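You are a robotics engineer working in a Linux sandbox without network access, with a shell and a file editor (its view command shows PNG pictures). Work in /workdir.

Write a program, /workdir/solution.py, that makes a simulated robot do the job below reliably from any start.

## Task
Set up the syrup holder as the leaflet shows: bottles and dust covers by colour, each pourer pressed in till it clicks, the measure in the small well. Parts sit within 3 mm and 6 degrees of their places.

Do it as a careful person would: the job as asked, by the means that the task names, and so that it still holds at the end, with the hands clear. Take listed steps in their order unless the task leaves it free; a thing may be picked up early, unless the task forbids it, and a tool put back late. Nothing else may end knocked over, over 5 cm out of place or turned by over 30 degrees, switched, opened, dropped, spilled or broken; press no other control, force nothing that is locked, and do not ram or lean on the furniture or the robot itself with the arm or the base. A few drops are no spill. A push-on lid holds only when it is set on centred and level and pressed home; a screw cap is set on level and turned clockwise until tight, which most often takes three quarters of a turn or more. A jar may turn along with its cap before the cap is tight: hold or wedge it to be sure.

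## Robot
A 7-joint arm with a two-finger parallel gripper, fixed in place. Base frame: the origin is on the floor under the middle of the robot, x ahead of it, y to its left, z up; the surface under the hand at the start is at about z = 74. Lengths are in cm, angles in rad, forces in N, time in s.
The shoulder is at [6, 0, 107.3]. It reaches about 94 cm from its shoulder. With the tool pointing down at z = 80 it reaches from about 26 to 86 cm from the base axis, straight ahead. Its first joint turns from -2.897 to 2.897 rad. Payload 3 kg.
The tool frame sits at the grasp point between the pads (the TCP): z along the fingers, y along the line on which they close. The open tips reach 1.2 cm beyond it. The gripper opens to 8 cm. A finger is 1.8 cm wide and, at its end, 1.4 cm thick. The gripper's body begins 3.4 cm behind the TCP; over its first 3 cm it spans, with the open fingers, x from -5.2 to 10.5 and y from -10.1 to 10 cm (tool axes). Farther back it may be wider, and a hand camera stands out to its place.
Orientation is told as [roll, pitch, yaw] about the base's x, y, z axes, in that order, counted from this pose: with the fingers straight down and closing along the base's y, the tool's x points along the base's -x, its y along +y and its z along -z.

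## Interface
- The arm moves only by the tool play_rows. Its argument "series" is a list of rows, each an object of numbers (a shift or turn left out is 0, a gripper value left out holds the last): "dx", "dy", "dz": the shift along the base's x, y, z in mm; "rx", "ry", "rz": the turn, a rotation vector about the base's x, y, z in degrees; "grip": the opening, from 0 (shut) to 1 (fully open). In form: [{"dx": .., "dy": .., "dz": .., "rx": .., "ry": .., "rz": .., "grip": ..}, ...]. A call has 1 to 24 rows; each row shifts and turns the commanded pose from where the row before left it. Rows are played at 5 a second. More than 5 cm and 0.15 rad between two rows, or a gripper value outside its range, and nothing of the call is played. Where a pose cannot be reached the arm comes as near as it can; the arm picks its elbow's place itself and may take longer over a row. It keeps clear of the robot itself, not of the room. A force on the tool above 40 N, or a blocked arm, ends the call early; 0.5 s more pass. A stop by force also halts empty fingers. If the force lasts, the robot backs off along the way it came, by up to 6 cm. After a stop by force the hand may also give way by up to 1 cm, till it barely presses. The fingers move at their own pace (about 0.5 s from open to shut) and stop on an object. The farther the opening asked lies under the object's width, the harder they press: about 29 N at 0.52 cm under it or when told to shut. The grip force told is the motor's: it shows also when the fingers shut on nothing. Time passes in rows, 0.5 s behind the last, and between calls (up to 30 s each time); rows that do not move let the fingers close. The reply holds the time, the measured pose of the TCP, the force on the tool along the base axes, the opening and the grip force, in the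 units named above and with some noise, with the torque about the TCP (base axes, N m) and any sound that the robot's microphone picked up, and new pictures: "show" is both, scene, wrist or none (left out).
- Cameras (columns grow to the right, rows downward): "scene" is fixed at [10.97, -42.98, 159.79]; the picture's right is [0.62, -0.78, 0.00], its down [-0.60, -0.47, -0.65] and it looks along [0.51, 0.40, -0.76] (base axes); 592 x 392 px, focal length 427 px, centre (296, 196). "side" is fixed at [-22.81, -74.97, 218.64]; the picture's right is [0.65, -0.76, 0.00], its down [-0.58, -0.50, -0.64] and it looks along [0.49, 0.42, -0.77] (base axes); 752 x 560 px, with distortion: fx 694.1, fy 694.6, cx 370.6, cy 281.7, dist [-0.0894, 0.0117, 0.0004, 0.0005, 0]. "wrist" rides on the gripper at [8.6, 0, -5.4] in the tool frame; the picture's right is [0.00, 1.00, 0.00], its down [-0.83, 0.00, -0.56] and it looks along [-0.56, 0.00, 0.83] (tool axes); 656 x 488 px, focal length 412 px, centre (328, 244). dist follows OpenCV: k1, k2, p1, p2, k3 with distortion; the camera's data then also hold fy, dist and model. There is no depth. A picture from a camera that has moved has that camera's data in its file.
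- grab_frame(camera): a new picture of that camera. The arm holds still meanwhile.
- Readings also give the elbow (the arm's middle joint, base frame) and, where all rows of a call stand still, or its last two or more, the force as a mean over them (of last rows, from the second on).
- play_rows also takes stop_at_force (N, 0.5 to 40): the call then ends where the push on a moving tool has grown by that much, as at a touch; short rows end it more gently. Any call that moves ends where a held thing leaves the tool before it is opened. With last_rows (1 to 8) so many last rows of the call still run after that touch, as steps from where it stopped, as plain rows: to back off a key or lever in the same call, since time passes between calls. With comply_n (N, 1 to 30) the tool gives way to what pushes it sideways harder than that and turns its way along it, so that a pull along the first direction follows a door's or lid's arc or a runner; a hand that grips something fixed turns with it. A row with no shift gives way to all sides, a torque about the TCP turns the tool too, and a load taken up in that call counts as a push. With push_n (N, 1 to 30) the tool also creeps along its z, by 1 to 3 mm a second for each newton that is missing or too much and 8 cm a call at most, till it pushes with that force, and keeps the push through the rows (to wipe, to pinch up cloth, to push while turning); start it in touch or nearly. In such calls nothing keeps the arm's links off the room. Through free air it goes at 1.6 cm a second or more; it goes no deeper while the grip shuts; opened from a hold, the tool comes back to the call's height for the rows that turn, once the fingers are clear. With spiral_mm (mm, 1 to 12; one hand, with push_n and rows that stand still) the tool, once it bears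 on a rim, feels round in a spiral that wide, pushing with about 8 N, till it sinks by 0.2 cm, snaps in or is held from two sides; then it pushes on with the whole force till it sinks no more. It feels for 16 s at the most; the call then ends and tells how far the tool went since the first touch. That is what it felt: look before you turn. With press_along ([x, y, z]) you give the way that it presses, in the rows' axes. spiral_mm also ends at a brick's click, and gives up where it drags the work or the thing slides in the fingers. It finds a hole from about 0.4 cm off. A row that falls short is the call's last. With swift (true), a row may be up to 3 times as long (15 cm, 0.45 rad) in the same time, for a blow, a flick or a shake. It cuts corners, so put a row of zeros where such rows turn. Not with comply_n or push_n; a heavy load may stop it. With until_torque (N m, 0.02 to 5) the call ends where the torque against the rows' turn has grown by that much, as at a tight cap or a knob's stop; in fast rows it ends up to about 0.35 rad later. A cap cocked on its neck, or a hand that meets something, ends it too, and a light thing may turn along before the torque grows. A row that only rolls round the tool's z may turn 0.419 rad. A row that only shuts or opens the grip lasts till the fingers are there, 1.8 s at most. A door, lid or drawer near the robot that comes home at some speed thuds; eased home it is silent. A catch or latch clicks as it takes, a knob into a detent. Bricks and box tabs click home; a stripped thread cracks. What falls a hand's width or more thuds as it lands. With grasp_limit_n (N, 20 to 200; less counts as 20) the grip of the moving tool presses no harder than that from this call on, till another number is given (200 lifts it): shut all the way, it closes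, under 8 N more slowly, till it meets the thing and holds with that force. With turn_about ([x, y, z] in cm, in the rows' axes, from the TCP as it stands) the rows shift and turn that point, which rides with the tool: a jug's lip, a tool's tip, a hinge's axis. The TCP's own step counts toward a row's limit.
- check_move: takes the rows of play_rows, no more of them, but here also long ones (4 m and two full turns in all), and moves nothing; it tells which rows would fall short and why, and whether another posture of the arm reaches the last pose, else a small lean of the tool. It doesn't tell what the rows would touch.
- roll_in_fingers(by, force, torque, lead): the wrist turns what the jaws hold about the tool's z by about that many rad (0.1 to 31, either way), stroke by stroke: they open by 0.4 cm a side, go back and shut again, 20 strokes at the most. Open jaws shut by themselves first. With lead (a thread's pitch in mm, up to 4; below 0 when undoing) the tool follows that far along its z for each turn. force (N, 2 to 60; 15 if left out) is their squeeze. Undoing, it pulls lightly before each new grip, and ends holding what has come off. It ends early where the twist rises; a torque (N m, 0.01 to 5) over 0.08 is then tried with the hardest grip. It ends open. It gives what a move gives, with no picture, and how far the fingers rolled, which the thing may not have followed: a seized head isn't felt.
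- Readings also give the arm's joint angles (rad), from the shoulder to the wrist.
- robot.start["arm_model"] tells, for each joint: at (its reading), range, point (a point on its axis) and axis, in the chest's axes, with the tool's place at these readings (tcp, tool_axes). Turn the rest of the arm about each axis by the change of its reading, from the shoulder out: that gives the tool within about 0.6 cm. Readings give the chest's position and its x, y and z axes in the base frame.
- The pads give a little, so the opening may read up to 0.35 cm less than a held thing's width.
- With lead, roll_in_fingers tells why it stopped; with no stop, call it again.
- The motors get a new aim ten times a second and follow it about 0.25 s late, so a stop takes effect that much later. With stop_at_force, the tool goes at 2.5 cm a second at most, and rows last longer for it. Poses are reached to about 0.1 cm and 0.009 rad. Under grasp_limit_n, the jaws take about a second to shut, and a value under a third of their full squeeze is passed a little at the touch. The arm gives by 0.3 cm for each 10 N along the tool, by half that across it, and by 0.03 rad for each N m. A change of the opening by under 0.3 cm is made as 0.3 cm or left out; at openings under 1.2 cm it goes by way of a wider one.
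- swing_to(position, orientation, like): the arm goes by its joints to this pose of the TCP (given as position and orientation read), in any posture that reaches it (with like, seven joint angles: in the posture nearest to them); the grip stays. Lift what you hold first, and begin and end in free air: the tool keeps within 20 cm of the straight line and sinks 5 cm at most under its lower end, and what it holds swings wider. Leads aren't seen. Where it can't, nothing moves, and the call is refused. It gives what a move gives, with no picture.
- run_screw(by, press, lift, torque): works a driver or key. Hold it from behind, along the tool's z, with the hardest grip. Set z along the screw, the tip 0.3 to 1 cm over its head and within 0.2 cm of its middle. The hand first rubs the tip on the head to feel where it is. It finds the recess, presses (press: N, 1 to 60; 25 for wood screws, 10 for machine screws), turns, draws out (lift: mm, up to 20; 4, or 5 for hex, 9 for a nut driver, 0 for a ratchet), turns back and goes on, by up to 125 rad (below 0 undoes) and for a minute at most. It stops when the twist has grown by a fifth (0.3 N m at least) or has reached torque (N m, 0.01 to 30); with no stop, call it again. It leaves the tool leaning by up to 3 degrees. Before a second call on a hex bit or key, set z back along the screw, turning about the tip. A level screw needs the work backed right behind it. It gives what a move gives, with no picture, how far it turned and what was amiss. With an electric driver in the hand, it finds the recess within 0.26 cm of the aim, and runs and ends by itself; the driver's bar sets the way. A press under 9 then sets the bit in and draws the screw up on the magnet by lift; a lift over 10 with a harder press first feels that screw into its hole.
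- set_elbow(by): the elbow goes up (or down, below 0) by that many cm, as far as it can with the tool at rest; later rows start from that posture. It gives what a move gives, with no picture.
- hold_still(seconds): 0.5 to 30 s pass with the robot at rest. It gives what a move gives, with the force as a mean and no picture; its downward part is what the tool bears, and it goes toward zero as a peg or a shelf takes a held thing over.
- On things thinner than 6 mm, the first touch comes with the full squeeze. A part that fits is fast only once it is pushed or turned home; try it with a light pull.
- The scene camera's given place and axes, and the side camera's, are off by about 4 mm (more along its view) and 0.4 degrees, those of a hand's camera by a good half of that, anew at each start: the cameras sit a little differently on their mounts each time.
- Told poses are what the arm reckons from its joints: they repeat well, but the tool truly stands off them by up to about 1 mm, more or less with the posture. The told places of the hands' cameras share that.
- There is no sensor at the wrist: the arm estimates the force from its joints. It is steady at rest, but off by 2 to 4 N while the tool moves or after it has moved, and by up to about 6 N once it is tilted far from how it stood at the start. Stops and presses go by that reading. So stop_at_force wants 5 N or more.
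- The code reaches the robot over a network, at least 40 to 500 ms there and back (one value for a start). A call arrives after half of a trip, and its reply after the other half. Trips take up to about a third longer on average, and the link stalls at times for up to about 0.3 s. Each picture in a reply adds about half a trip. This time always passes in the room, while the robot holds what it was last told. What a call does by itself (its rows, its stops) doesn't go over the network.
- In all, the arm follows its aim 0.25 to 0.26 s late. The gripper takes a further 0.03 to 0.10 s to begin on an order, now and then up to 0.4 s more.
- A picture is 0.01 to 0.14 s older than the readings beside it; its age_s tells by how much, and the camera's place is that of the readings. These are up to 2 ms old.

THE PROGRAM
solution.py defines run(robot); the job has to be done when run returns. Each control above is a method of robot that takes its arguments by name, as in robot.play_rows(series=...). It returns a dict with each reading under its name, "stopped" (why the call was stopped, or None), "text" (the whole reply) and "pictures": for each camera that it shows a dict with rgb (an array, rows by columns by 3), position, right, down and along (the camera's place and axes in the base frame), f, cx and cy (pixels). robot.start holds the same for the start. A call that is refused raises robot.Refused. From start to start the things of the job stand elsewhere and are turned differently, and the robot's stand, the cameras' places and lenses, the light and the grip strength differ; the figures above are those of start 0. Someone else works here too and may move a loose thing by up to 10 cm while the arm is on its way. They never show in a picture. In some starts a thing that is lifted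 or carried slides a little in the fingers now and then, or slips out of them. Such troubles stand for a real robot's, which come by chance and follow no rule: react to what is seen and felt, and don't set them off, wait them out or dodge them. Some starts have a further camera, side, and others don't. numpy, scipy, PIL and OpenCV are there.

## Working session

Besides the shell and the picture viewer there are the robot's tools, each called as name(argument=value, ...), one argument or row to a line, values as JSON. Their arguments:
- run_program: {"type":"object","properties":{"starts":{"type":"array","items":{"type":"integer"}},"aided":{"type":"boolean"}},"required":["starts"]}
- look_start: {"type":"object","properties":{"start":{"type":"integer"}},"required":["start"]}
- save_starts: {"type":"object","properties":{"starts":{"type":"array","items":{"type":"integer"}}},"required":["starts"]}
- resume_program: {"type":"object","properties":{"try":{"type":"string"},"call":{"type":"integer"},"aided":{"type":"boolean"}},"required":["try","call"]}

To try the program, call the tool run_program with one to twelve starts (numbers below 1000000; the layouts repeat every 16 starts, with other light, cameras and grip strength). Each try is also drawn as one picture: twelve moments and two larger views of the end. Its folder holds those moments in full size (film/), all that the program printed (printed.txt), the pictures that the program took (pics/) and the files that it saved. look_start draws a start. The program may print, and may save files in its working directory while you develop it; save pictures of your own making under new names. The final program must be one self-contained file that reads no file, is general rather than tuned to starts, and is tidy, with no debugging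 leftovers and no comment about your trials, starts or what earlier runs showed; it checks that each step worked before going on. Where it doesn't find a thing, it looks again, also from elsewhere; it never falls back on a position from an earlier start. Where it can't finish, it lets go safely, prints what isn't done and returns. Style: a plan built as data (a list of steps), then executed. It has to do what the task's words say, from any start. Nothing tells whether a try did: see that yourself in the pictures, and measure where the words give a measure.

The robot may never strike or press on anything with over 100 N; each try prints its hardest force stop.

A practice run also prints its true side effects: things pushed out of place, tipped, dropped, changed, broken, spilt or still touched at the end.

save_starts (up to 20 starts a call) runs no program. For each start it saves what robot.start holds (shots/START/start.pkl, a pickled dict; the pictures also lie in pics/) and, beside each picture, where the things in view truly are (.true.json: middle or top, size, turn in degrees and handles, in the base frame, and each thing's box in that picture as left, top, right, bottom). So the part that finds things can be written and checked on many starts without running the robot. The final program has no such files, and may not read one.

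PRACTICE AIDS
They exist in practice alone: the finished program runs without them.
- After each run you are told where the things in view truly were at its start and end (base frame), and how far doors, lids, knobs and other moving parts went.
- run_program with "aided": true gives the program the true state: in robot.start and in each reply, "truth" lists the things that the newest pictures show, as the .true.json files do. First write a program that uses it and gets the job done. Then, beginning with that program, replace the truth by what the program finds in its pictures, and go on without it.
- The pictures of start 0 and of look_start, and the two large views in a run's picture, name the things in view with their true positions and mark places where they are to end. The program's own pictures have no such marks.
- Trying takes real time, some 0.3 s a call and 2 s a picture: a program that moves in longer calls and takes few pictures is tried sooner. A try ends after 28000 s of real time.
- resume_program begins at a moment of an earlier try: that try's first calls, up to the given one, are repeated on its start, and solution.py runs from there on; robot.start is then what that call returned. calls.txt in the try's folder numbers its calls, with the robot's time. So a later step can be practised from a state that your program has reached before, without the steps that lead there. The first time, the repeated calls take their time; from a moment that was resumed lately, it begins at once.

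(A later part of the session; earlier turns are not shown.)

```bash
cd /workdir/dev; sed -n 44,150p p2_vision.py; cat p3_arm.py p4_plan.py
```

```text
            cv2.polylines(self.clear, [hull], True, 0, 9)

    def project(self, points):
        local = self.camera.local(points)
        depth = np.maximum(local[..., 2], 0.5)
        return self.centre + self.focal * local[..., :2] / depth[..., None], depth

    def shows(self, pixels):
        return sample(self.clear, pixels) > 0

    def tint(self, name):
        """How much each pixel has the named look, from 0 to 1."""
        if name not in self.tints:
            hsv = cv2.cvtColor(cv2.GaussianBlur(self.rgb, (0, 0), 1.0), cv2.COLOR_RGB2HSV)
            hue, sat, val = (hsv[..., 0] + 130) % 360 - 130, hsv[..., 1], hsv[..., 2]
            lit = ramp(val, 0.1, 0.17)
            looks = {
                "red": lambda: ramp(hue, -14, -8) * ramp(hue, 15, 11) * ramp(sat, 0.18, 0.27)
                * ramp(val, 0.3, 0.42),
                "yellow": lambda: ramp(hue + 22 * (sat - 0.6).clip(0), 37, 41) * ramp(hue, 62, 55)
                * ramp(sat, 0.25, 0.38) * lit,
                "green": lambda: ramp(hue, 50, 65) * ramp(hue, 175, 155) * ramp(sat, 0.12, 0.22) * lit,
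                "purple": lambda: ramp(hue, -110, -95) * ramp(hue, -4, -14) * ramp(sat, 0.1, 0.2) * lit,
                "copper": lambda: ramp(hue, 10, 15) * ramp(hue, 29.5, 26) * ramp(sat, 0.63, 0.73),
                "hollow": lambda: ramp(hue, 20, 14) * ramp(sat, 0.55, 0.7) * ramp(val, 0.52, 0.4),
                "black": lambda: ramp(val, 0.4, 0.28) * ramp(sat * val, 0.13, 0.08),
                "steel": lambda: cv2.dilate(ramp(sat, 0.4, 0.26) * ramp(val, 0.33, 0.48), np.ones((3, 3))),
                "pale": lambda: ramp(val, 0.6, 0.74) * ramp(sat, 0.54, 0.49) * ramp(hue, 30, 32.5)
                * ramp(hue, 42, 38) * ramp(sat, 0.2, 0.3),
                "wood": lambda: ramp(hue, 20, 25) * ramp(hue, 42, 37) * ramp(sat, 0.35, 0.45) * ramp(val, 0.3, 0.42),
                "paper": lambda: ramp(sat, 0.3, 0.22) * ramp(val, 0.5, 0.62),
            }
            self.tints[name] = looks[name]().astype(np.float32)
        return self.tints[name]


def edges(view, thing, reach, others=()):
    """Pairs the points of the thing's outline with edges up to reach pixels off.

    Returns the points, the pixels by which each moves for a cm along the base's
    axes, how far off its edge is, and how clear that edge is.
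    """
    eye = thing.pose.local(view.camera.p)
    pieces = thing.shape.outline(eye)
    nothing = np.zeros((0, 3)), np.zeros((0, 3)), np.zeros(0), np.zeros(0)
    if not pieces:
        return nothing
    local = np.concatenate([piece[0] for piece in pieces])
    tangents = np.concatenate([piece[1] for piece in pieces]) @ thing.pose.R.T
    tints = np.concatenate([[piece[2]] * len(piece[0]) for piece in pieces])
    points = thing.pose.at(local)
    pixels, depth = view.project(points)
    keep = view.shows(pixels) & (depth > 2) & ~thing.shape.hides(local, eye)
    for other in others:
        if other is not thing and keep.any() and is_between(other, view.camera.p, thing):
            keep[keep] = ~other.shape.hides(other.pose.local(points[keep]), other.pose.local(view.camera.p))
    points, tangents, tints, pixels = points[keep], tangents[keep], tints[keep], pixels[keep]
    if not keep.any():
        return nothing
    normals = unit(view.project(points + 0.01 * tangents)[0] - pixels)[:, ::-1] * (1, -1)
    moves = np.stack([((view.project(points + 0.01 * e)[0] - pixels) * normals).sum(1) / 0.01
                      for e in np.eye(3)], 1)

    half = int(np.ceil(reach)) + 3
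    across = np.arange(-half, half + 1.0)
    spots = pixels[:, None] + across[:, None] * normals[:, None]
    beside = 1.2 * normals[:, None, ::-1] * (1, -1)
    shades = sum(sample(view.shades, spots + k * beside) for k in (-1, 0, 1)) / 3
    slope = np.linalg.norm(shades[:, 2:] - shades[:, :-2], axis=-1)
    before, here, after = slope[:, :-2], slope[:, 1:-1], slope[:, 2:]
    clear = here ** 2 / (here ** 2 + 0.11 ** 2) * (here >= before) * (here > after)
    for name in set(tints) - {"any"}:
        rows = tints == name
        tint = sample(view.tint(name), spots[rows])
        clear[rows] *= 0.2 + 0.8 * ramp(np.abs(tint[:, 4:] - tint[:, :-4]), 0.1, 0.5)
    offsets = across[2:-2] + 0.5 * (after - before) / np.maximum(2 * here - before - after, 1e-6)
    clear *= view.shows(spots[:, 2:-2])
    merit = clear * (0.3 + here) ** 0.5 * np.exp(-(across[2:-2] / reach) ** 2)
    best = np.arange(len(points)), merit.argmax(1)
    return points, moves, np.where(merit[best] > 0, offsets[best], 0), clear[best]


def is_between(other, eye, thing):
    """Whether the other thing may hide some of the thing from the eye."""
    sight = thing.middle - eye
    share = np.clip((other.middle - eye) @ sight / (sight @ sight), 0, 1)
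    return np.linalg.norm(eye + share * sight - other.middle) < (other.shape.span + share * thing.shape.span) / 2


def solve(rows, offsets, clear, reach, spread, drift):
    """The robust least-squares step for unknowns with that prior spread."""
    step = np.zeros(rows.shape[1])
    for _ in range(3):
        weight = clear / (1 + ((offsets - rows @ step) / (0.45 * reach)) ** 2) ** 2
        weighted = rows.T * weight / (1 + 0.3 * reach ** 2)
        step = np.linalg.solve(weighted @ rows + np.diag(spread ** -2.0),
                               weighted @ offsets - drift / spread ** 2)
    return step


def match(thing, views, others=()):
    """The share of the thing's outline that the views bear out."""
    found = [edges(view, thing, 2, others)[2:] for view in views]
    offsets, clear = (np.concatenate(part) for part in zip(*found))
    return float((clear * np.exp(-(offsets / 1.5) ** 2)).sum() / max(len(clear), 25))


# --------------------------------------------------------------------- arm

class Setback(Exception):
    """A step did not go as planned."""


class Chain:
    """The arm's kinematics, for many postures at once."""

    def __init__(self, start):
        model = start["arm_model"]
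        chest = Pose(np.array(start["chest position"], float), np.array(start["chest axes"], float).T)
        self.at = np.array(model["at"])
        self.low, self.high = np.array(model["range"]).T
        self.points = chest.at(model["point"])
        self.axes = unit(model["axis"]) @ chest.R.T
        self.tool = chest @ Pose(np.array(model["tcp"]), np.array(model["tool_axes"]).T)

    def forward(self, joints):
        """The tool's place and axes, and a point and the axis of each joint."""
        spin, shift = np.tile(np.eye(3), (len(joints), 1, 1)), np.zeros((len(joints), 3))
        points, axes = np.zeros((2, len(joints), 7, 3))
        for j in range(7):
            points[:, j], axes[:, j] = spin @ self.points[j] + shift, spin @ self.axes[j]
            step = Rotation.from_rotvec((joints[:, j, None] - self.at[j]) * axes[:, j]).as_matrix()
            spin = step @ spin
            shift = (step @ (shift - points[:, j])[..., None])[..., 0] + points[:, j]
        return spin @ self.tool.p + shift, spin @ self.tool.R, points, axes

    def yaw(self, pose):
        """The bearing that the camera faces, wound the way that the wrist can turn."""
        middle = bearing(pose.p - self.points[0]) - np.degrees(self.low[6] + self.high[6]) / 2
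        return middle + wrap(bearing(pose.R[:, 1]) - 90 - middle)

    def solve(self, poses):
        """Joint angles for the poses, and how far (rad) each posture is from a limit."""
        places, frames = np.array([pose.p for pose in poses]), np.array([pose.R for pose in poses])
        joints = np.tile([0, 0.3, 0, 1.6, 0, 1.3, 0], (len(poses), 1))
        joints[:, 0] = [np.radians(bearing(pose.p - self.points[0])) for pose in poses]
        joints[:, 6] = joints[:, 0] - np.radians([self.yaw(pose) for pose in poses])
        ease = np.array([1, 1, 0.3, 1, 1, 1, 1])
        for _ in range(25):
            place, frame, points, axes = self.forward(joints)
            error = np.hstack([(places - place) / 30, rotvec(frames @ frame.transpose(0, 2, 1))])
            effect = np.concatenate([np.cross(axes, place[:, None] - points) / 30, axes], 2) * ease[:, None]
            normal = effect.transpose(0, 2, 1) @ effect + 2e-3 * np.eye(6)
            step = ease * (effect @ np.linalg.solve(normal, error[..., None]))[..., 0]
            step /= np.maximum(np.abs(step).max(1, keepdims=True) / 0.5, 1)
            joints = np.clip(joints + step, self.low, self.high)
        leeway = np.minimum(joints - self.low - [0, 0, 0, 0.3, 0, 0, 0], self.high - joints).min(1)
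        return joints, np.where(np.linalg.norm(error, axis=1) < 0.004, leeway, -1)

    def blend(self, start, end, share):
        """A pose on the way between two others, which bends round the shoulder."""
        shoulder, ends = self.points[0], (start, end)
        yaws, sides = [self.yaw(pose) for pose in ends], [bearing(pose.p - shoulder) for pose in ends]
        first, last = (Pose(turn(UP, -side) @ (pose.p - shoulder), turn(UP, -yaw) @ pose.R)
                       for pose, yaw, side in zip(ends, yaws, sides))
        between = first.towards(last, share)
        yaw, side = (np.interp(share, (0, 1), pair) for pair in (yaws, sides))
        return Pose(shoulder + turn(UP, side) @ between.p, turn(UP, yaw) @ between.R)

    def leg(self, start, end, stride, spin=7.5):
        """Poses from start to end, up to stride cm and spin degrees apart, closer at the ends."""
        halfway = self.blend(start, end, 0.5)
        turned = sum(np.degrees(np.linalg.norm(rotvec(halfway.R @ pose.R.T))) for pose in (start, end))
        length = sum(np.linalg.norm(halfway.p - pose.p) for pose in (start, end))
        count = int(np.ceil(max(length / stride, turned / spin, 0.1))) + 2
        pace = np.minimum(np.minimum(np.arange(count) + 1, count - np.arange(count)) / 3, 1)
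        return [self.blend(start, end, share) for share in np.cumsum(pace) / pace.sum()]


class Arm:
    """Moves the robot and keeps its last readings."""

    def __init__(self, robot):
        self.robot = robot
        self.chain = Chain(robot.start)
        self.reading = robot.start
        self.sounds = ""

    @property
    def pose(self):
        spin = Rotation.from_euler("xyz", self.reading["orientation"]).as_matrix()
        return Pose(np.array(self.reading["position"], float), spin @ FINGERS_DOWN)

    @property
    def opening(self):
        return self.reading["gripper_width"]

    @property
    def is_twisted(self):
        """Whether the upper arm has turned so far that the shoulder's reach suffers."""
        return abs(self.reading["joint angles"][2]) > 1.2

    def play(self, rows, **options):
        """Plays the rows; returns why they were stopped, if they were."""
        for first in range(0, len(rows), 24):
            try:
                self.reading = self.robot.play_rows(series=rows[first:first + 24], **options)
            except self.robot.Refused as refusal:
                raise Setback(f"a move was refused: {refusal}") from refusal
            self.sounds += str(self.reading.get("heard") or "")
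            if self.reading["stopped"]:
                return self.reading["stopped"]
        return None

    def follow(self, corners, stride=4.0, **options):
        """Goes from corner to corner; returns why it stopped, if it did."""
        poses = [self.pose]
        for corner in corners:
            poses += self.chain.leg(poses[-1], corner, stride)
        steps = [np.r_[10 * (b.p - a.p), np.degrees(rotvec(b.R @ a.R.T))] for a, b in zip(poses, poses[1:])]
        return self.play([dict(zip(("dx", "dy", "dz", "rx", "ry", "rz"), step.tolist())) for step in steps],
                         **options)

    def swing(self, pose):
        """Goes by the joints, high over the table, to the pose with the elbow up."""
        angles = Rotation.from_matrix(pose.R @ FINGERS_DOWN).as_euler("xyz")
        try:
            self.reading = self.robot.swing_to(position=pose.p.tolist(), orientation=angles.tolist(),
                                               like=self.chain.solve([pose])[0][0].tolist())
        except self.robot.Refused:
            return self.follow([pose])
        return self.reading["stopped"]

    def travel(self, corners, stride=4.0):
        """Follows a way that should be free, and keeps the elbow up."""
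        if stopped := self.follow(corners, stride):
            raise Setback(stopped)
        joints = np.array([self.reading["joint angles"], self.chain.solve([self.pose])[0][0]])
        elbow, upright = self.chain.forward(joints)[2][:, 3, 2]
        if upright - elbow > 2:
            self.reading = self.robot.set_elbow(by=float(upright - elbow))

    def open_to(self, width):
        self.play([{"grip": float(np.clip(width / 8, 0, 1))}])

    def picture(self):
        return self.robot.grab_frame(camera="wrist")["pictures"]["wrist"]
# ---------------------------------------------------------------- planning

def balls(xs, ys, zs, radius):
    return [(x, y, z, radius) for x, y, z in product(xs, ys, zs)]


# Balls (x, y, z, radius) in the tool's axes that enclose the hand with a little to spare.
FINGER = np.array(balls((-0.7, 0, 0.7), (0.2, 0.7, 1.18), (1.0, 0.5, 0, -0.5), 0.29)
                  + balls((-0.55, 0.55), (0.5, 1.35), (-1.3,), 0.55)
                  + balls((-0.55, 0.55), (0.6, 1.4, 2.1), (-2.3, -3.0), 0.6))
HAND = np.array(balls((-1.35, -0.45, 0.45, 1.35), np.linspace(-9.7, 9.7, 21), (-3.98,), 0.75)
                + balls((0,), np.linspace(-8.2, 8.2, 9), (-6.4, -9.2), 2.8)
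                + balls((-4.6, -3.4), (-1, 0, 1), (-5.3, -6.5, -7.7), 0.95)
                + balls((9.3,), (-0.6, 0.6), (-6.9,), 2.7) + balls((4, 6.5), (0,), (-8.6,), 2.0)
                + balls((0,), (0,), (-14, -18), 5.6) + balls((0,), (-6.2,), (-13.5,), 3.8))
AMPLE = 5.0
STAND_OFF = 7.0
HOVER = 2.0
GOOD = 1.15


@dataclass(frozen=True, eq=False)
class Grip:
    """A way to hold a part: the tool in its axes, the width held, how little it is liked, whether it can seat it."""
    pose: Pose
    width: float
    cost: float
    inserts: bool = True


def grips(height, slants, back, width, cost, twist=0, **more):
    """Grips at a height on the axis, the tool leant by each slant against it and drawn back."""
    frames = [tool_axes(0, slant) @ turn(UP, twist) for slant in slants]
    return [Grip(Pose(height * UP - back * axes[:, 2], axes), width, cost + 0.03 * rank, **more)
            for rank, axes in enumerate(frames)]


GRIPS = {
    BOTTLE: grips(14.5, (0, 15, -15), 0, 2.54, 0) + grips(14.7, (30, -30, 45), 0, 2.54, 0.1)
    + grips(7.0, (60, 75, 90, -90), 1.0, 5.2, 0.3, inserts=False),
    COVER: grips(5.2, (0, 15, -15), 0, 3.2, 0) + grips(5.2, (30, -30, 45, 60), 0.2, 3.2, 0.2)
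    + grips(4.0, (90, -90, 75), 0.3, 3.3, 0.3, inserts=False),
    MEASURE: grips(5.3, (30, 40, 20, 50, -30, 0), 0, 3.6, 0)
    + grips(3.5, (90, -90, 75, 60), 0.3, 3.6, 0.3, inserts=False),
    POURER: grips(4.45, (0,), 0, 0.8, 0)
    + grips(2.9, (50, 55, 60, 45), 0.35, 2.76, 0) + grips(3.5, (45, 55), 0.35, 2.76, 0.2)
    + grips(COLLAR, (90, -90, 75, -75, 105, -105), 0.1, 2.76, 0.1, inserts=False)
    + grips(COLLAR, (90, -90), 2.15, 1.0, 0.3, twist=90, inserts=False)
    + grips(0.9, (90, -90, 105, -105), 0.1, 1.64, 0.3, inserts=False)
    + grips(4.4, (90, -90, 75, -75), 0.2, 0.75, 0.4, inserts=False),
}


@dataclass(frozen=True, eq=False)
class Seat:
    """Where a part goes: its pose in the axes of a host, and how deep it enters.

    sway: how far off the middle it goes down the first half; clicks: whether it has to be pressed in.
    """
    host: Thing
    offset: Pose
    depth: float = 0.0
    sway: np.ndarray = field(default_factory=lambda: np.zeros(3))
    clicks: bool = False

    @property
    def pose(self):
        return self.host.pose @ self.offset

    @property
    def entered(self):
        """How far over its place a part may be that has passed all rims."""
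        return 0.85 if self.clicks else 1.2

    def takes(self, part, within):
        """Whether the part is in the seat, or no farther over it than that."""
        off = part.pose.p - self.pose.p
        return np.hypot(*off[:2]) < 0.8 and abs(off[2]) < within and angle(part.pose.axis, self.pose.axis) < 12


@dataclass(frozen=True, eq=False)
class Grasp:
    grip: Grip
    tool: Pose
    opening: float
    merit: float


@dataclass(frozen=True, eq=False)
class Transfer:
    part: Thing
    grasp: Grasp
    seat: Seat
    merit: float


def backed(pose, by):
    return pose.shifted(-by * pose.axis)


def letting_go(width):
    """The opening that frees a part held at this width, wide enough to pass a bent spout."""
    return float(np.clip(width + 0.9, 2.3, 8))


def rolled(pose, degrees):
    return pose @ Pose(np.zeros(3), turn(UP, degrees))


class Planner:
    """Chooses grasps, places and ways that the arm reaches and that touch nothing."""

    def __init__(self, chain, table):
        self.chain = chain
        self.table = table

    def room(self, poses, opening, things, load=None, target=None):
        """For each tool pose: the room (cm) round the arm and its load, and how awkward the posture is.

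        Room to the table and to the target of a grasp counts manifold, as both are known best.
        """
        joints, leeway = self.chain.solve(poses)
        _, _, points, axes = self.chain.forward(joints)
        finger = FINGER + (0, opening / 2, 0, 0)
        hand = [HAND, finger, finger * (1, -1, 1, 1)]
        if load:
            hand.append(np.pad(load.pose.at(load.shape.skin()), ((0, 0), (0, 1))))
        hand = np.vstack(hand)
        wrist, forearm = points[:, 4], unit(points[:, 3] - points[:, 4])
        links = [(wrist + 4 * axes[:, 5], 7), (wrist - 4 * axes[:, 5], 7), (points[:, 6] - 12 * axes[:, 6], 6),
                 (wrist + 12 * forearm, 9), (wrist + 24 * forearm, 9)]
        centres = np.concatenate([np.array([pose.at(hand[:, :3]) for pose in poses]),
                                  np.stack([centre for centre, _ in links], 1)], 1)
        radii = np.broadcast_to(np.r_[hand[:, 3], [radius for _, radius in links]], centres.shape[:2])
        room = np.minimum((1 if load else 4) * (centres[..., 2] - self.table - radii), AMPLE)
        for thing in things:
            beyond = np.linalg.norm(centres - thing.middle, axis=-1) - thing.shape.span / 2 - radii
            near = beyond < np.maximum(room.min(1, keepdims=True), 0)
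            away = (thing.distance(centres[near]) - radii[near]) * (2 if thing is target else 1)
            room[near] = np.minimum(room[near], away)
        awkward = 0.6 * ramp(leeway, 0.35, 0) + 0.15 * np.abs(joints[:, 4]) + 0.02 * np.abs(joints[:, 6] + 0.4)
        return np.where(leeway > 0.05, room.min(1), -AMPLE), awkward

    def merits(self, ways, opening, things, target=None):
        """How good each of several short ways is, up to 2; below 0 where it touches or is out of reach."""
        poses = [pose for way in ways for pose in way]
        room, awkward = (v.reshape(len(ways), -1) for v in self.room(poses, opening, things, target=target))
        room = room.min(1)
        return np.where(room > 0, 1 + np.sqrt(np.clip(room, 0, 1)) - np.minimum(awkward.max(1), 0.9), room)

    def grasp(self, part, grip, things):
        """The best grasp of the part with this grip; things include the part."""
        from_above = bearing(part.pose.R.T @ UP) - bearing(-grip.pose.axis)
        rolls = [(roll, 0) for roll in range(0, 360, 10)]
        if part.tilt > 25:
            rolls = [(from_above + off, abs(off)) for off in range(-30, 31, 10)]
        tools = [(rolled(part.pose, roll) @ grip.pose, off) for roll, off in rolls]
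        tools = [(tool, off) for tool, off in tools if tool.axis[2] < -0.45]
        options = [Grasp(grip, part.pose, 0, -AMPLE)]
        for opening in np.minimum(grip.width + np.array([2.0, 1.1, 0.6]), 8):
            if tools and max(option.merit for option in options) < 1.7:
                ways = [[backed(tool, by) for by in (0, 1.5, 3.5, STAND_OFF)] for tool, _ in tools]
                options += [Grasp(grip, tool, opening, merit * (1 - off / 150))
                            for (tool, off), merit in zip(tools, self.merits(ways, opening, things, part))]
        return max(options, key=lambda option: option.merit)

    def placing(self, hold, width, seat, things, near):
        """The best turn about its own axis for a part going to the seat, and its merit.

        hold is the tool in the part's axes; of equal turns, the one closest to the tool pose near wins.
        """
        turns = np.arange(0, 360, 10) if seat.pose.axis[2] > 0.9 else np.zeros(1)
        tools = [rolled(seat.pose, degrees) @ hold for degrees in turns]
        ways = [[tool.shifted((seat.depth + HOVER) * UP), tool, backed(tool, 2), backed(tool, STAND_OFF)]
                for tool in tools]
        merits = self.merits(ways, letting_go(width), things)
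        spin = np.array([abs(self.chain.yaw(tool) - self.chain.yaw(near)) for tool in tools])
        best = np.argmax(merits + (merits > 0) * (1 - 0.0005 * spin))
        return turns[best], merits[best]

    def ease(self, part, things):
        """The merit of the best grasp of the part, wherever it may have to go."""
        grasps = (self.grasp(part, grip, things) for grip in GRIPS[part.shape])
        return max(grasp.merit - grasp.grip.cost * (grasp.merit > 0.5) for grasp in grasps)

    def transfer(self, part, seats, others):
        """The best grasp that also brings the part to one of the seats; its merit covers both ends."""
        best = Transfer(part, None, None, -AMPLE)
        for grip in GRIPS[part.shape]:
            within = [seat for seat in seats if grip.inserts or not seat.depth]
            if within and best.merit < 1.7 - grip.cost:
                grasp = self.grasp(part, grip, [*others, part])
                hold = part.pose.inverse() @ grasp.tool
                for seat in within:
                    if grasp.merit > max(best.merit + grip.cost + 0.01, 0):
                        merit = min(grasp.merit, self.placing(hold, grip.width, seat, others, grasp.tool)[1])
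                        merit = max(merit - grip.cost, 0.01) if merit > 0 else merit
                        best = max(best, Transfer(part, grasp, seat, merit), key=lambda option: option.merit)
        return best

    def route(self, start, end, opening, things, wanted, load=None):
        """Corners of a short way that keeps the wanted room: up, across, down."""
        front = -unit((end.p - self.chain.points[0]) * (1, 1, 0))
        options = []
        for first, last, detour in product((0, 2, 5, 9, 14, 20, 28), (0, 2, 5, 9, 14, 20), (0, 9, 18)):
            corners = [start, start.shifted(first * UP), end.shifted(last * UP), end]
            if detour:
                corners.insert(2, corners[2].shifted(detour * front))
            options.append(corners)
        options.sort(key=lambda way: sum(np.linalg.norm(b.p - a.p) for a, b in zip(way, way[1:])))
        ends = []
        for pose, heights in ((start, range(29)), (end, range(21))):
            room, _ = self.room([pose.shifted(h * UP) for h in heights], opening, things, load)
            ends.append(np.where(np.minimum.accumulate(room) > min(room[0], 0) - 0.2, room, -AMPLE))
        best = 0.2, None
        for way in options:
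            room = min(ends[0][round(way[1].p[2] - start.p[2])], ends[1][round(way[-2].p[2] - end.p[2])])
            if room > min(best[0] + 0.5, wanted):
                poses = [pose for a, b in zip(way[1:-2], way[2:-1]) for pose in self.chain.leg(a, b, 2.0, 12)]
                room = min(room, self.room(poses, opening, things, load)[0].min())
                if room > best[0]:
                    best = room, way
                if room >= wanted:
                    break
        if best[1] is None:
            raise Setback("no free way was found")
        return [b for a, b in zip(best[1], best[1][1:]) if b is end or np.linalg.norm(b.p - a.p) > 0]
```

```bash
cd /workdir/dev; cat p5_scene.py p6_hand.py
```

```text
# ------------------------------------------------------------------- scene

KIT = ([(BOTTLE, colour) for colour in COLOURS] + [(COVER, colour) for colour in COLOURS]
       + [(MEASURE, "copper")] + [(POURER, "")] * 4)
TABLE_GUESS = 74.0
CLEAR, SURE, LIKELY, FAINT = 0.54, 0.44, 0.35, 0.15

# Rounds of looks for the holder: (distance from the base, bearings).
SWEEPS = ((55, (48, 16, -16, -48)), (48, (-80, -32, 0, 32, 80)))
# Rounds of looks for the parts: (x, y in the holder's axes, yaw, lean, distance).
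SURVEYS = (
    ((28, 0, -20, 0, 46), (28, -2, -70, 0, 44), (0, -4, -80, 0, 40), (0, 0, 0, 0, 27), (0, -4, 90, 0, 40),
     (-28, 0, 20, 0, 46), (-28, -2, 70, 0, 44), (-20, -14, 170, -25, 40), (0, -4, 170, -25, 32),
     (20, -14, 150, -25, 40)),
    ((35, -15, -75, -15, 38), (30, 12, -30, -10, 36), (12, 6, -60, -20, 34), (12, -22, -40, -30, 36),
     (-12, -22, 40, -30, 36), (-12, 6, 60, -20, 34), (-30, 12, 30, -10, 36), (-35, -15, 75, -15, 38)))
# The neighbours' places on either side and the wall behind, in the holder's axes.
BOUNDS = ((Bar("neighbour", (40, 120, 32)), (-75, 0, 0)), (Bar("neighbour", (40, 120, 32)), (75, 0, 0)),
          (Bar("wall", (200, 10, 80)), (0, 42, 0)))


class Scene:
    """What stands where, kept up by looking with the hand's camera."""

    def __init__(self, arm):
        self.arm = arm
        self.wood, self.mount = TABLE_RGB, Pose(np.zeros(3))
        self.eye = arm.pose.inverse() @ self.view_of(arm.robot.start["pictures"]["wrist"]).told
        self.table = TABLE_GUESS
        self.holder = self.block = self.bare = None
        self.fixtures, self.parts, self.wells = [], [], {}

    @property
    def things(self):
        return self.fixtures + [self.block] * bool(self.block) + self.parts

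    @property
    def planner(self):
        return Planner(self.arm.chain, self.table)

    @property
    def aloft(self):
        """A planner that keeps the hand over anything that may have been put on the table unseen."""
        return Planner(self.arm.chain, self.table + BOTTLE.height + 1)

    def others(self, *these):
        return [thing for thing in self.things if thing not in these]

    def missing(self):
        wanted = list(KIT)
        for part in self.parts:
            wanted.remove((part.shape, part.colour))
        return wanted

    def forget(self, thing):
        self.parts = [part for part in self.parts if part is not thing]
        if thing is self.block:
            self.block = None

    def view_of(self, picture):
        return View(picture, self.arm.pose, self.arm.opening, self.mount, self.wood)

    def view(self):
        return self.view_of(self.arm.picture())

    def lookout(self, distance, yaw):
        return Pose(distance * heading(yaw) + (self.table + 44) * UP, tool_axes(yaw, -12))

    def fly(self, pose):
        """Takes the empty hand to the pose, over all that may stand on the table."""
        arm = self.arm
        if arm.is_twisted:
            high = self.lookout(56, np.clip(bearing(arm.pose.p), -45, 45))
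            arm.travel(self.aloft.route(arm.pose, high, arm.opening, self.things, 3))
            arm.swing(high)
        arm.travel(self.aloft.route(arm.pose, pose, arm.opening, self.things, 3))
        if arm.opening < 7:
            arm.open_to(8)

    def look(self, point, yaw, lean, distance):
        """A view of the point from that side (as a list, empty if the arm can't get there)."""
        frames = [(tool_axes(yaw + aside, lean), distance + more) for aside in (0, 20, -20) for more in range(0, 19, 3)]
        poses = [Pose(point - axes @ self.eye.at(far * UP), axes) for axes, far in frames]
        free = self.aloft.room(poses, 8, self.things)[0] > 3
        if not free.any():
            return []
        self.fly(poses[free.argmax()])
        return [self.view()]

    def look_round(self, point, sides=(-35, 35), distance=34):
        """Views of the point from several sides, beginning where the hand is."""
        outward = bearing(point - self.arm.chain.points[0])
        yaws = sorted((outward + side for side in sides), key=lambda yaw: abs(yaw - self.arm.chain.yaw(self.arm.pose)))
        return [view for yaw in yaws for view in self.look(point, yaw, -10, distance)]

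    def survey(self, looks):
        behind = bearing(self.holder.pose.R[:, 1])
        return [view for x, y, yaw, lean, distance in looks
                for view in self.look(self.holder.pose.at((x, y, 3)), behind + yaw, lean, distance)]

    def ground(self, spacing=0.5):
        """Points all over the working area of the table."""
        grid = level_grid(np.zeros(3), 52, spacing).reshape(-1, 3)
        return self.holder.pose.at(grid[(grid[:, 1] > -38) & (grid[:, 1] < 30)])

    def explore(self):
        """Finds the holder, gauges the camera on it, and finds all the rest."""
        arm = self.arm
        arm.travel([arm.pose.shifted((self.table + 42 - arm.pose.p[2]) * UP)])
        for distance, bearings in SWEEPS:
            shots = []
            for yaw in sorted(bearings, key=lambda yaw: -yaw * arm.pose.p[1]):
                arm.swing(self.lookout(distance, yaw))
                shots.append((arm.picture(), arm.pose, arm.opening))
            self.wood = table_colour([shot[0] for shot in shots])
            views = [View(*shot, self.mount, self.wood) for shot in shots]
            self.holder = find_holder(views, self.table)
            if self.holder.match > LIKELY:
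                break
        else:
            raise Setback("the holder was not found")
        bounds = [Thing(bar, self.holder.pose @ Pose(np.array(at, float))) for bar, at in BOUNDS]
        self.fixtures = [self.holder, find_leaflet(views, self.holder), *bounds]
        views += self.survey(SURVEYS[0])
        self.mount, self.holder = calibrate(self.holder, views)
        self.table = self.holder.pose.p[2]
        self.fixtures = [self.holder, find_leaflet(views, self.holder), *bounds]
        self.wells = well_colours(self.holder, views)
        self.bare = bare_spots(self.ground(3.0), views)
        self.find_missing(views, self.ground())
        self.search(rounds=SURVEYS[1:])

    def find_missing(self, views, ground):
        """Looks for what is missing over the ground in these views, and closer where in doubt."""
        if not self.block:
            block = find_block(views, ground.mean(0), self.things)
            self.block = block if block.match > SURE else None
        for sure in (True, False):
            for shape, colour in dict.fromkeys(self.missing()):
                guesses = self.standing_guesses(shape, colour, views, ground)
                if shape is POURER or not guesses or guesses[0].match < SURE:
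                    guesses += find_parts(shape, colour, views, ground, True, self.things, 14 if shape is POURER else 4)
                for rank, guess in enumerate(sorted(guesses, key=lambda thing: -thing.match)):
                    if (shape, colour) in self.missing() and self.has_room(guess):
                        if not sure and guess.match > FAINT and rank < 4:
                            guess = appraise(guess, self.look_round(guess.middle, (-50, 0, 50), 26), self.things)
                        if guess.match > (SURE if sure else LIKELY) and self.has_room(guess):
                            self.parts.append(guess)

    def standing_guesses(self, shape, colour, views, ground):
        """Where such a part may stand upright, on the table or in a seat; the best match first."""
        found = find_parts(shape, colour, views, ground, False, self.things) if shape is not POURER else []
        for seat in self.niches(shape):
            guess = Thing(shape, seat.pose, colour)
            seen = self.verdict(guess, views)
            if seen and seat.takes(seen, 1):
                found.append(seen if shape is POURER else with_marks(seen, views))
        return sorted(found, key=lambda thing: -thing.match)

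    def rest(self, pose):
        return Seat(self.holder, self.holder.pose.inverse() @ pose)

    def well(self, x):
        return Seat(self.holder, Pose(np.array([x, 0, WELL_FLOOR])), HOLDER.height - WELL_FLOOR)

    def block_holes(self):
        return [Seat(self.block, Pose(np.array([x, 0, 0.5])), 2.1) for x, _ in BLOCK.holes if self.block]

    def niches(self, shape):
        """The seats in which a part of this shape may have come to stand."""
        bottles = [part for part in self.parts if part.shape is BOTTLE and self.is_seated(part)]
        if shape is POURER:
            return self.block_holes() + [Seat(bottle, Pose((POURER_SEAT + 0.5) * UP), 1.6) for bottle in bottles]
        wells = [self.well(x) for x, radius in HOLDER.holes if radius > shape.radius(0)]
        return wells + [Seat(bottle, Pose(COVER_SEAT * UP), 6.5) for bottle in bottles if shape is COVER]

    def has_room(self, part):
        """Whether no known part lies where this one would."""
        spine = part.pose.at(np.outer((0.2, 0.4, 0.6), part.shape.height * UP))
        rivals = [other for other in self.parts if other.shape is part.shape or not self.is_seated(other)]
        return all(other.distance(spine).min() > 0.2 for other in rivals)

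    def verdict(self, thing, views):
        """The thing as the views show it (its match is 0 if it has moved), or None if they can't tell."""
        showing = [view for view in views if in_sight(thing, view, self.things)]
        if not showing:
            return None
        showing = nearest_views(showing, thing.middle, 3) or showing
        seen = refine(thing, showing, self.others(thing), 0.4)
        if seen.match < CLEAR:
            seen = max(seen, refine(thing, showing, self.others(thing), 1.2), key=lambda option: option.match)
        return seen if gap(seen.middle, thing.middle) < 1.2 else replace(seen, match=0)

    def recheck(self, thing, views=()):
        """The thing as these views show it or, in doubt, closer ones; None if it has gone."""
        seen = self.verdict(thing, views)
        if not seen or seen.match < SURE:
            seen = self.verdict(thing, self.look_round(thing.middle, (-60, 0, 60), 28))
        return seen if seen and seen.match >= SURE else None

    def confirm(self, things, views):
        """Checks those of the things that the views show; forgets and returns those gone."""
        gone = []
        for thing in things:
            seen = self.verdict(thing, views)
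            if seen and seen.match < SURE:
                if not (seen := self.recheck(thing)):
                    gone.append(thing)
                    self.forget(thing)
                elif not self.is_seated(thing):
                    thing.pose = seen.pose
        return gone

    def is_seated(self, thing):
        return self.holder.distance(thing.pose.p * (1, 1, 0) + (self.table + 1) * UP) < 0

    def loose(self):
        return [thing for thing in self.others(*self.fixtures) if not self.is_seated(thing)]

    def search(self, near=(), rounds=SURVEYS):
        """Looks for what is missing: round the given points first, then all over the table."""
        for point in near:
            if self.missing() or not self.block:
                point = np.r_[point[:2], self.table + 3]
                views = self.look_round(point, (-75, -25, 25, 75), 38)
                self.confirm(self.loose(), views)
                ground = self.ground()
                self.find_missing(views, ground[np.linalg.norm(ground - point, axis=1) < 20])
        for looks in rounds:
            if self.missing() or not self.block:
                views = self.survey(looks)
                self.confirm(self.loose(), views)
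                self.find_missing(views, self.ground())
# ---------------------------------------------------------------- handling

class Hand:
    """Carries out one transfer, checking each stage by sight and touch."""

    def __init__(self, scene, transfer):
        self.scene, self.arm, self.planner = scene, scene.arm, scene.planner
        self.part, self.grasp, self.seat = transfer.part, transfer.grasp, transfer.seat
        self.others = scene.others(self.part)
        self.hold = None

    def carry_out(self):
        """Returns whether the part is home; whatever happens, the hand ends empty."""
        scene, part = self.scene, self.part
        origin = next((niche for niche in scene.niches(part.shape) if niche.takes(part, 1)), scene.rest(part.pose))
        try:
            self.pick()
            return self.put(self.seat, origin.depth + 1.5)
        except Setback:
            if self.hold and self.arm.opening > 0.3:
                self.put_back(origin)
            raise

    def approach(self):
        arm, grasp = self.arm, self.grasp
        arm.open_to(grasp.opening)
        arm.travel(self.planner.route(arm.pose, backed(grasp.tool, STAND_OFF), grasp.opening, self.scene.things, 4))

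    def pick(self):
        arm, part, grasp = self.arm, self.part, self.grasp
        self.approach()
        seen = refine(part, [self.scene.view()], self.others, 0.5)
        if seen.match < SURE or gap(seen.middle, part.middle) > 0.6:
            seen = self.scene.recheck(part)
            if not seen or gap(seen.middle, part.middle) > 0.6:
                raise Setback(f"the {part.name} is not where it was")
            self.approach()
        tool = grasp.tool.turned(align(part.pose.axis, seen.pose.axis), part.middle).shifted(seen.middle - part.middle)
        part.pose = seen.pose
        arm.follow([backed(tool, STAND_OFF - 2), backed(tool, 1)], 0.5, stop_at_force=9) or arm.follow(
            [tool], 0.25, stop_at_force=9)
        if np.linalg.norm(arm.pose.p - tool.p) < 0.35:
            arm.open_to(0)
            if abs(arm.opening + 0.08 - grasp.grip.width) < 0.3:
                self.hold = part.pose.inverse() @ tool
                return
        arm.open_to(grasp.opening)
        arm.follow([backed(arm.pose, STAND_OFF)], 1.0)
        raise Setback(f"the fingers did not close on the {part.name}")

    def move(self, corners, stride, **options):
        """Moves with the part; returns whether a touch ended the move."""
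        stopped = self.arm.follow(corners, stride, **options)
        self.keep_track()
        if stopped and not options:
            raise Setback(stopped)
        return bool(stopped)

    def keep_track(self):
        self.part.pose = self.arm.pose @ self.hold.inverse()
        if self.arm.opening < 0.3 or "left the tool" in (self.arm.reading["stopped"] or ""):
            self.hold = None
            raise Setback(f"the {self.part.name} slipped out")

    def inspect(self):
        """Sees how the part sits in the fingers; returns the view."""
        view = self.scene.view()
        seen = fit_held(self.part, view, self.others)
        if seen.match > FAINT:
            self.part.pose = seen.pose
            self.hold = seen.pose.inverse() @ view.tool
        return view

    def put(self, seat, rise):
        """Lifts the part by that much, takes it to the seat and lets go; returns whether it is home."""
        self.arm.sounds = ""
        for attempt in range(4):
            if attempt or not seat.takes(self.part, 1):
                self.move([self.arm.pose.shifted(rise * UP)], 0.75)
                self.inspect()
                seat, goal = self.line_up(seat)
                self.lower(seat, goal)
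            if seat.takes(self.part, seat.entered) and self.press(seat):
                return self.release(seat)
            rise = max(seat.pose.p[2] + seat.depth + HOVER - self.part.pose.p[2], 1)
        raise Setback(f"the {self.part.name} would not go in")

    def line_up(self, seat):
        """Brings the part just over the seat; returns the seat as seen from there and the part's goal."""
        arm, part, degrees = self.arm, self.part, None
        for looks in range(5):
            if degrees is None or angle(part.pose.axis, seat.pose.axis) > 8:
                lenient = Planner(arm.chain, self.scene.table - 0.4)
                degrees, merit = lenient.placing(self.hold, arm.opening, seat, self.others, arm.pose)
                if merit <= 0:
                    raise Setback(f"the {part.name} can't be set in as it is held")
            goal = rolled(seat.pose, degrees)
            over = goal.shifted((seat.depth + HOVER) * UP)
            off = max(np.linalg.norm(over.at(point) - part.pose.at(point)) for point in (0 * UP, self.hold.p, 5 * X))
            if off > 3:
                load = part.placed(self.hold.inverse())
                self.move(self.planner.route(arm.pose, over @ self.hold, arm.opening, self.others, 2.5, load), 2.5)
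            else:
                self.move([over @ self.hold], 0.7)
            if looks and off < 0.5:
                break
            view = self.inspect()
            if seat.depth:
                host = fit(seat.host, [view], (0.05, 0.05, 0.02, 0, 0, 0.1), [*self.others, part], 0.25)
                if host.match > LIKELY and gap(host.middle, seat.host.middle) < 0.4:
                    seat = replace(seat, host=host)
        return seat, goal

    def lower(self, seat, goal):
        """Lowers the part almost home, feeling round on a rim that it meets."""
        tool = goal @ self.hold
        way = [tool.shifted(0.7 * UP)]
        if seat.sway.any():
            way[:0] = [tool.shifted(seat.sway + (seat.depth + 1) * UP), tool.shifted(seat.sway + 3.4 * UP),
                       tool.shifted(2.6 * UP)]
        if self.move(way, 0.3, stop_at_force=6) and seat.depth and not seat.takes(self.part, seat.entered):
            self.arm.play([{}] * 4, push_n=8, spiral_mm=4, press_along=[0, 0, -1])
            self.keep_track()

    def press(self, seat):
        """Pushes the part down until it bears, and on until it clicks if it should; returns whether it bears."""
        touched = True
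        for force in (15, 20, 26, 32) if seat.clicks else (7,):
            if touched and "snap" not in self.arm.sounds:
                way_down = max(self.part.pose.p[2] - seat.pose.p[2], -0.5) + 1.2 + 0.03 * force
                touched = self.move([self.arm.pose.shifted(-way_down * UP)], 0.12, stop_at_force=force)
        return touched

    def let_go(self):
        self.arm.open_to(letting_go(self.arm.opening))
        self.hold = None
        self.arm.follow([backed(self.arm.pose, STAND_OFF)], 1.0)

    def release(self, seat):
        """Lets go and looks whether the part stays; returns whether it is home."""
        scene, part = self.scene, self.part
        home = not seat.clicks or "snap" in self.arm.sounds
        self.let_go()
        part.pose = Pose(seat.pose.p, align(part.pose.axis, seat.pose.axis) @ part.pose.R)
        views = [scene.view()] + (scene.look_round(part.middle, (-45, 45), 28) if part.shape is POURER else [])
        if not home:
            seen = fit(replace(part, shape=STRAIGHT_PART, pose=part.pose.shifted(0.3 * UP)), views,
                       (0.1, 0.1, 1, 0, 0, 0), self.others)
            part.pose, home = seen.pose, seen.match > CLEAR and seat.takes(seen, 0.15)
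        seen = scene.recheck(part, views)
        if not seen:
            raise Setback(f"the {part.name} did not stay as it was put")
        play = 0.1 if seat.depth else np.inf
        part.pose = Pose(part.pose.p + np.clip(seen.pose.p - part.pose.p, -play, play), seen.pose.R)
        return home

    def put_back(self, origin):
        """Sets the part down where it came from or, failing that, on what is under it."""
        try:
            self.put(origin, 1)
        except Setback:
            if self.hold:
                self.arm.follow([self.arm.pose.shifted(-30 * UP)], 0.4, stop_at_force=7)
                self.let_go()
```

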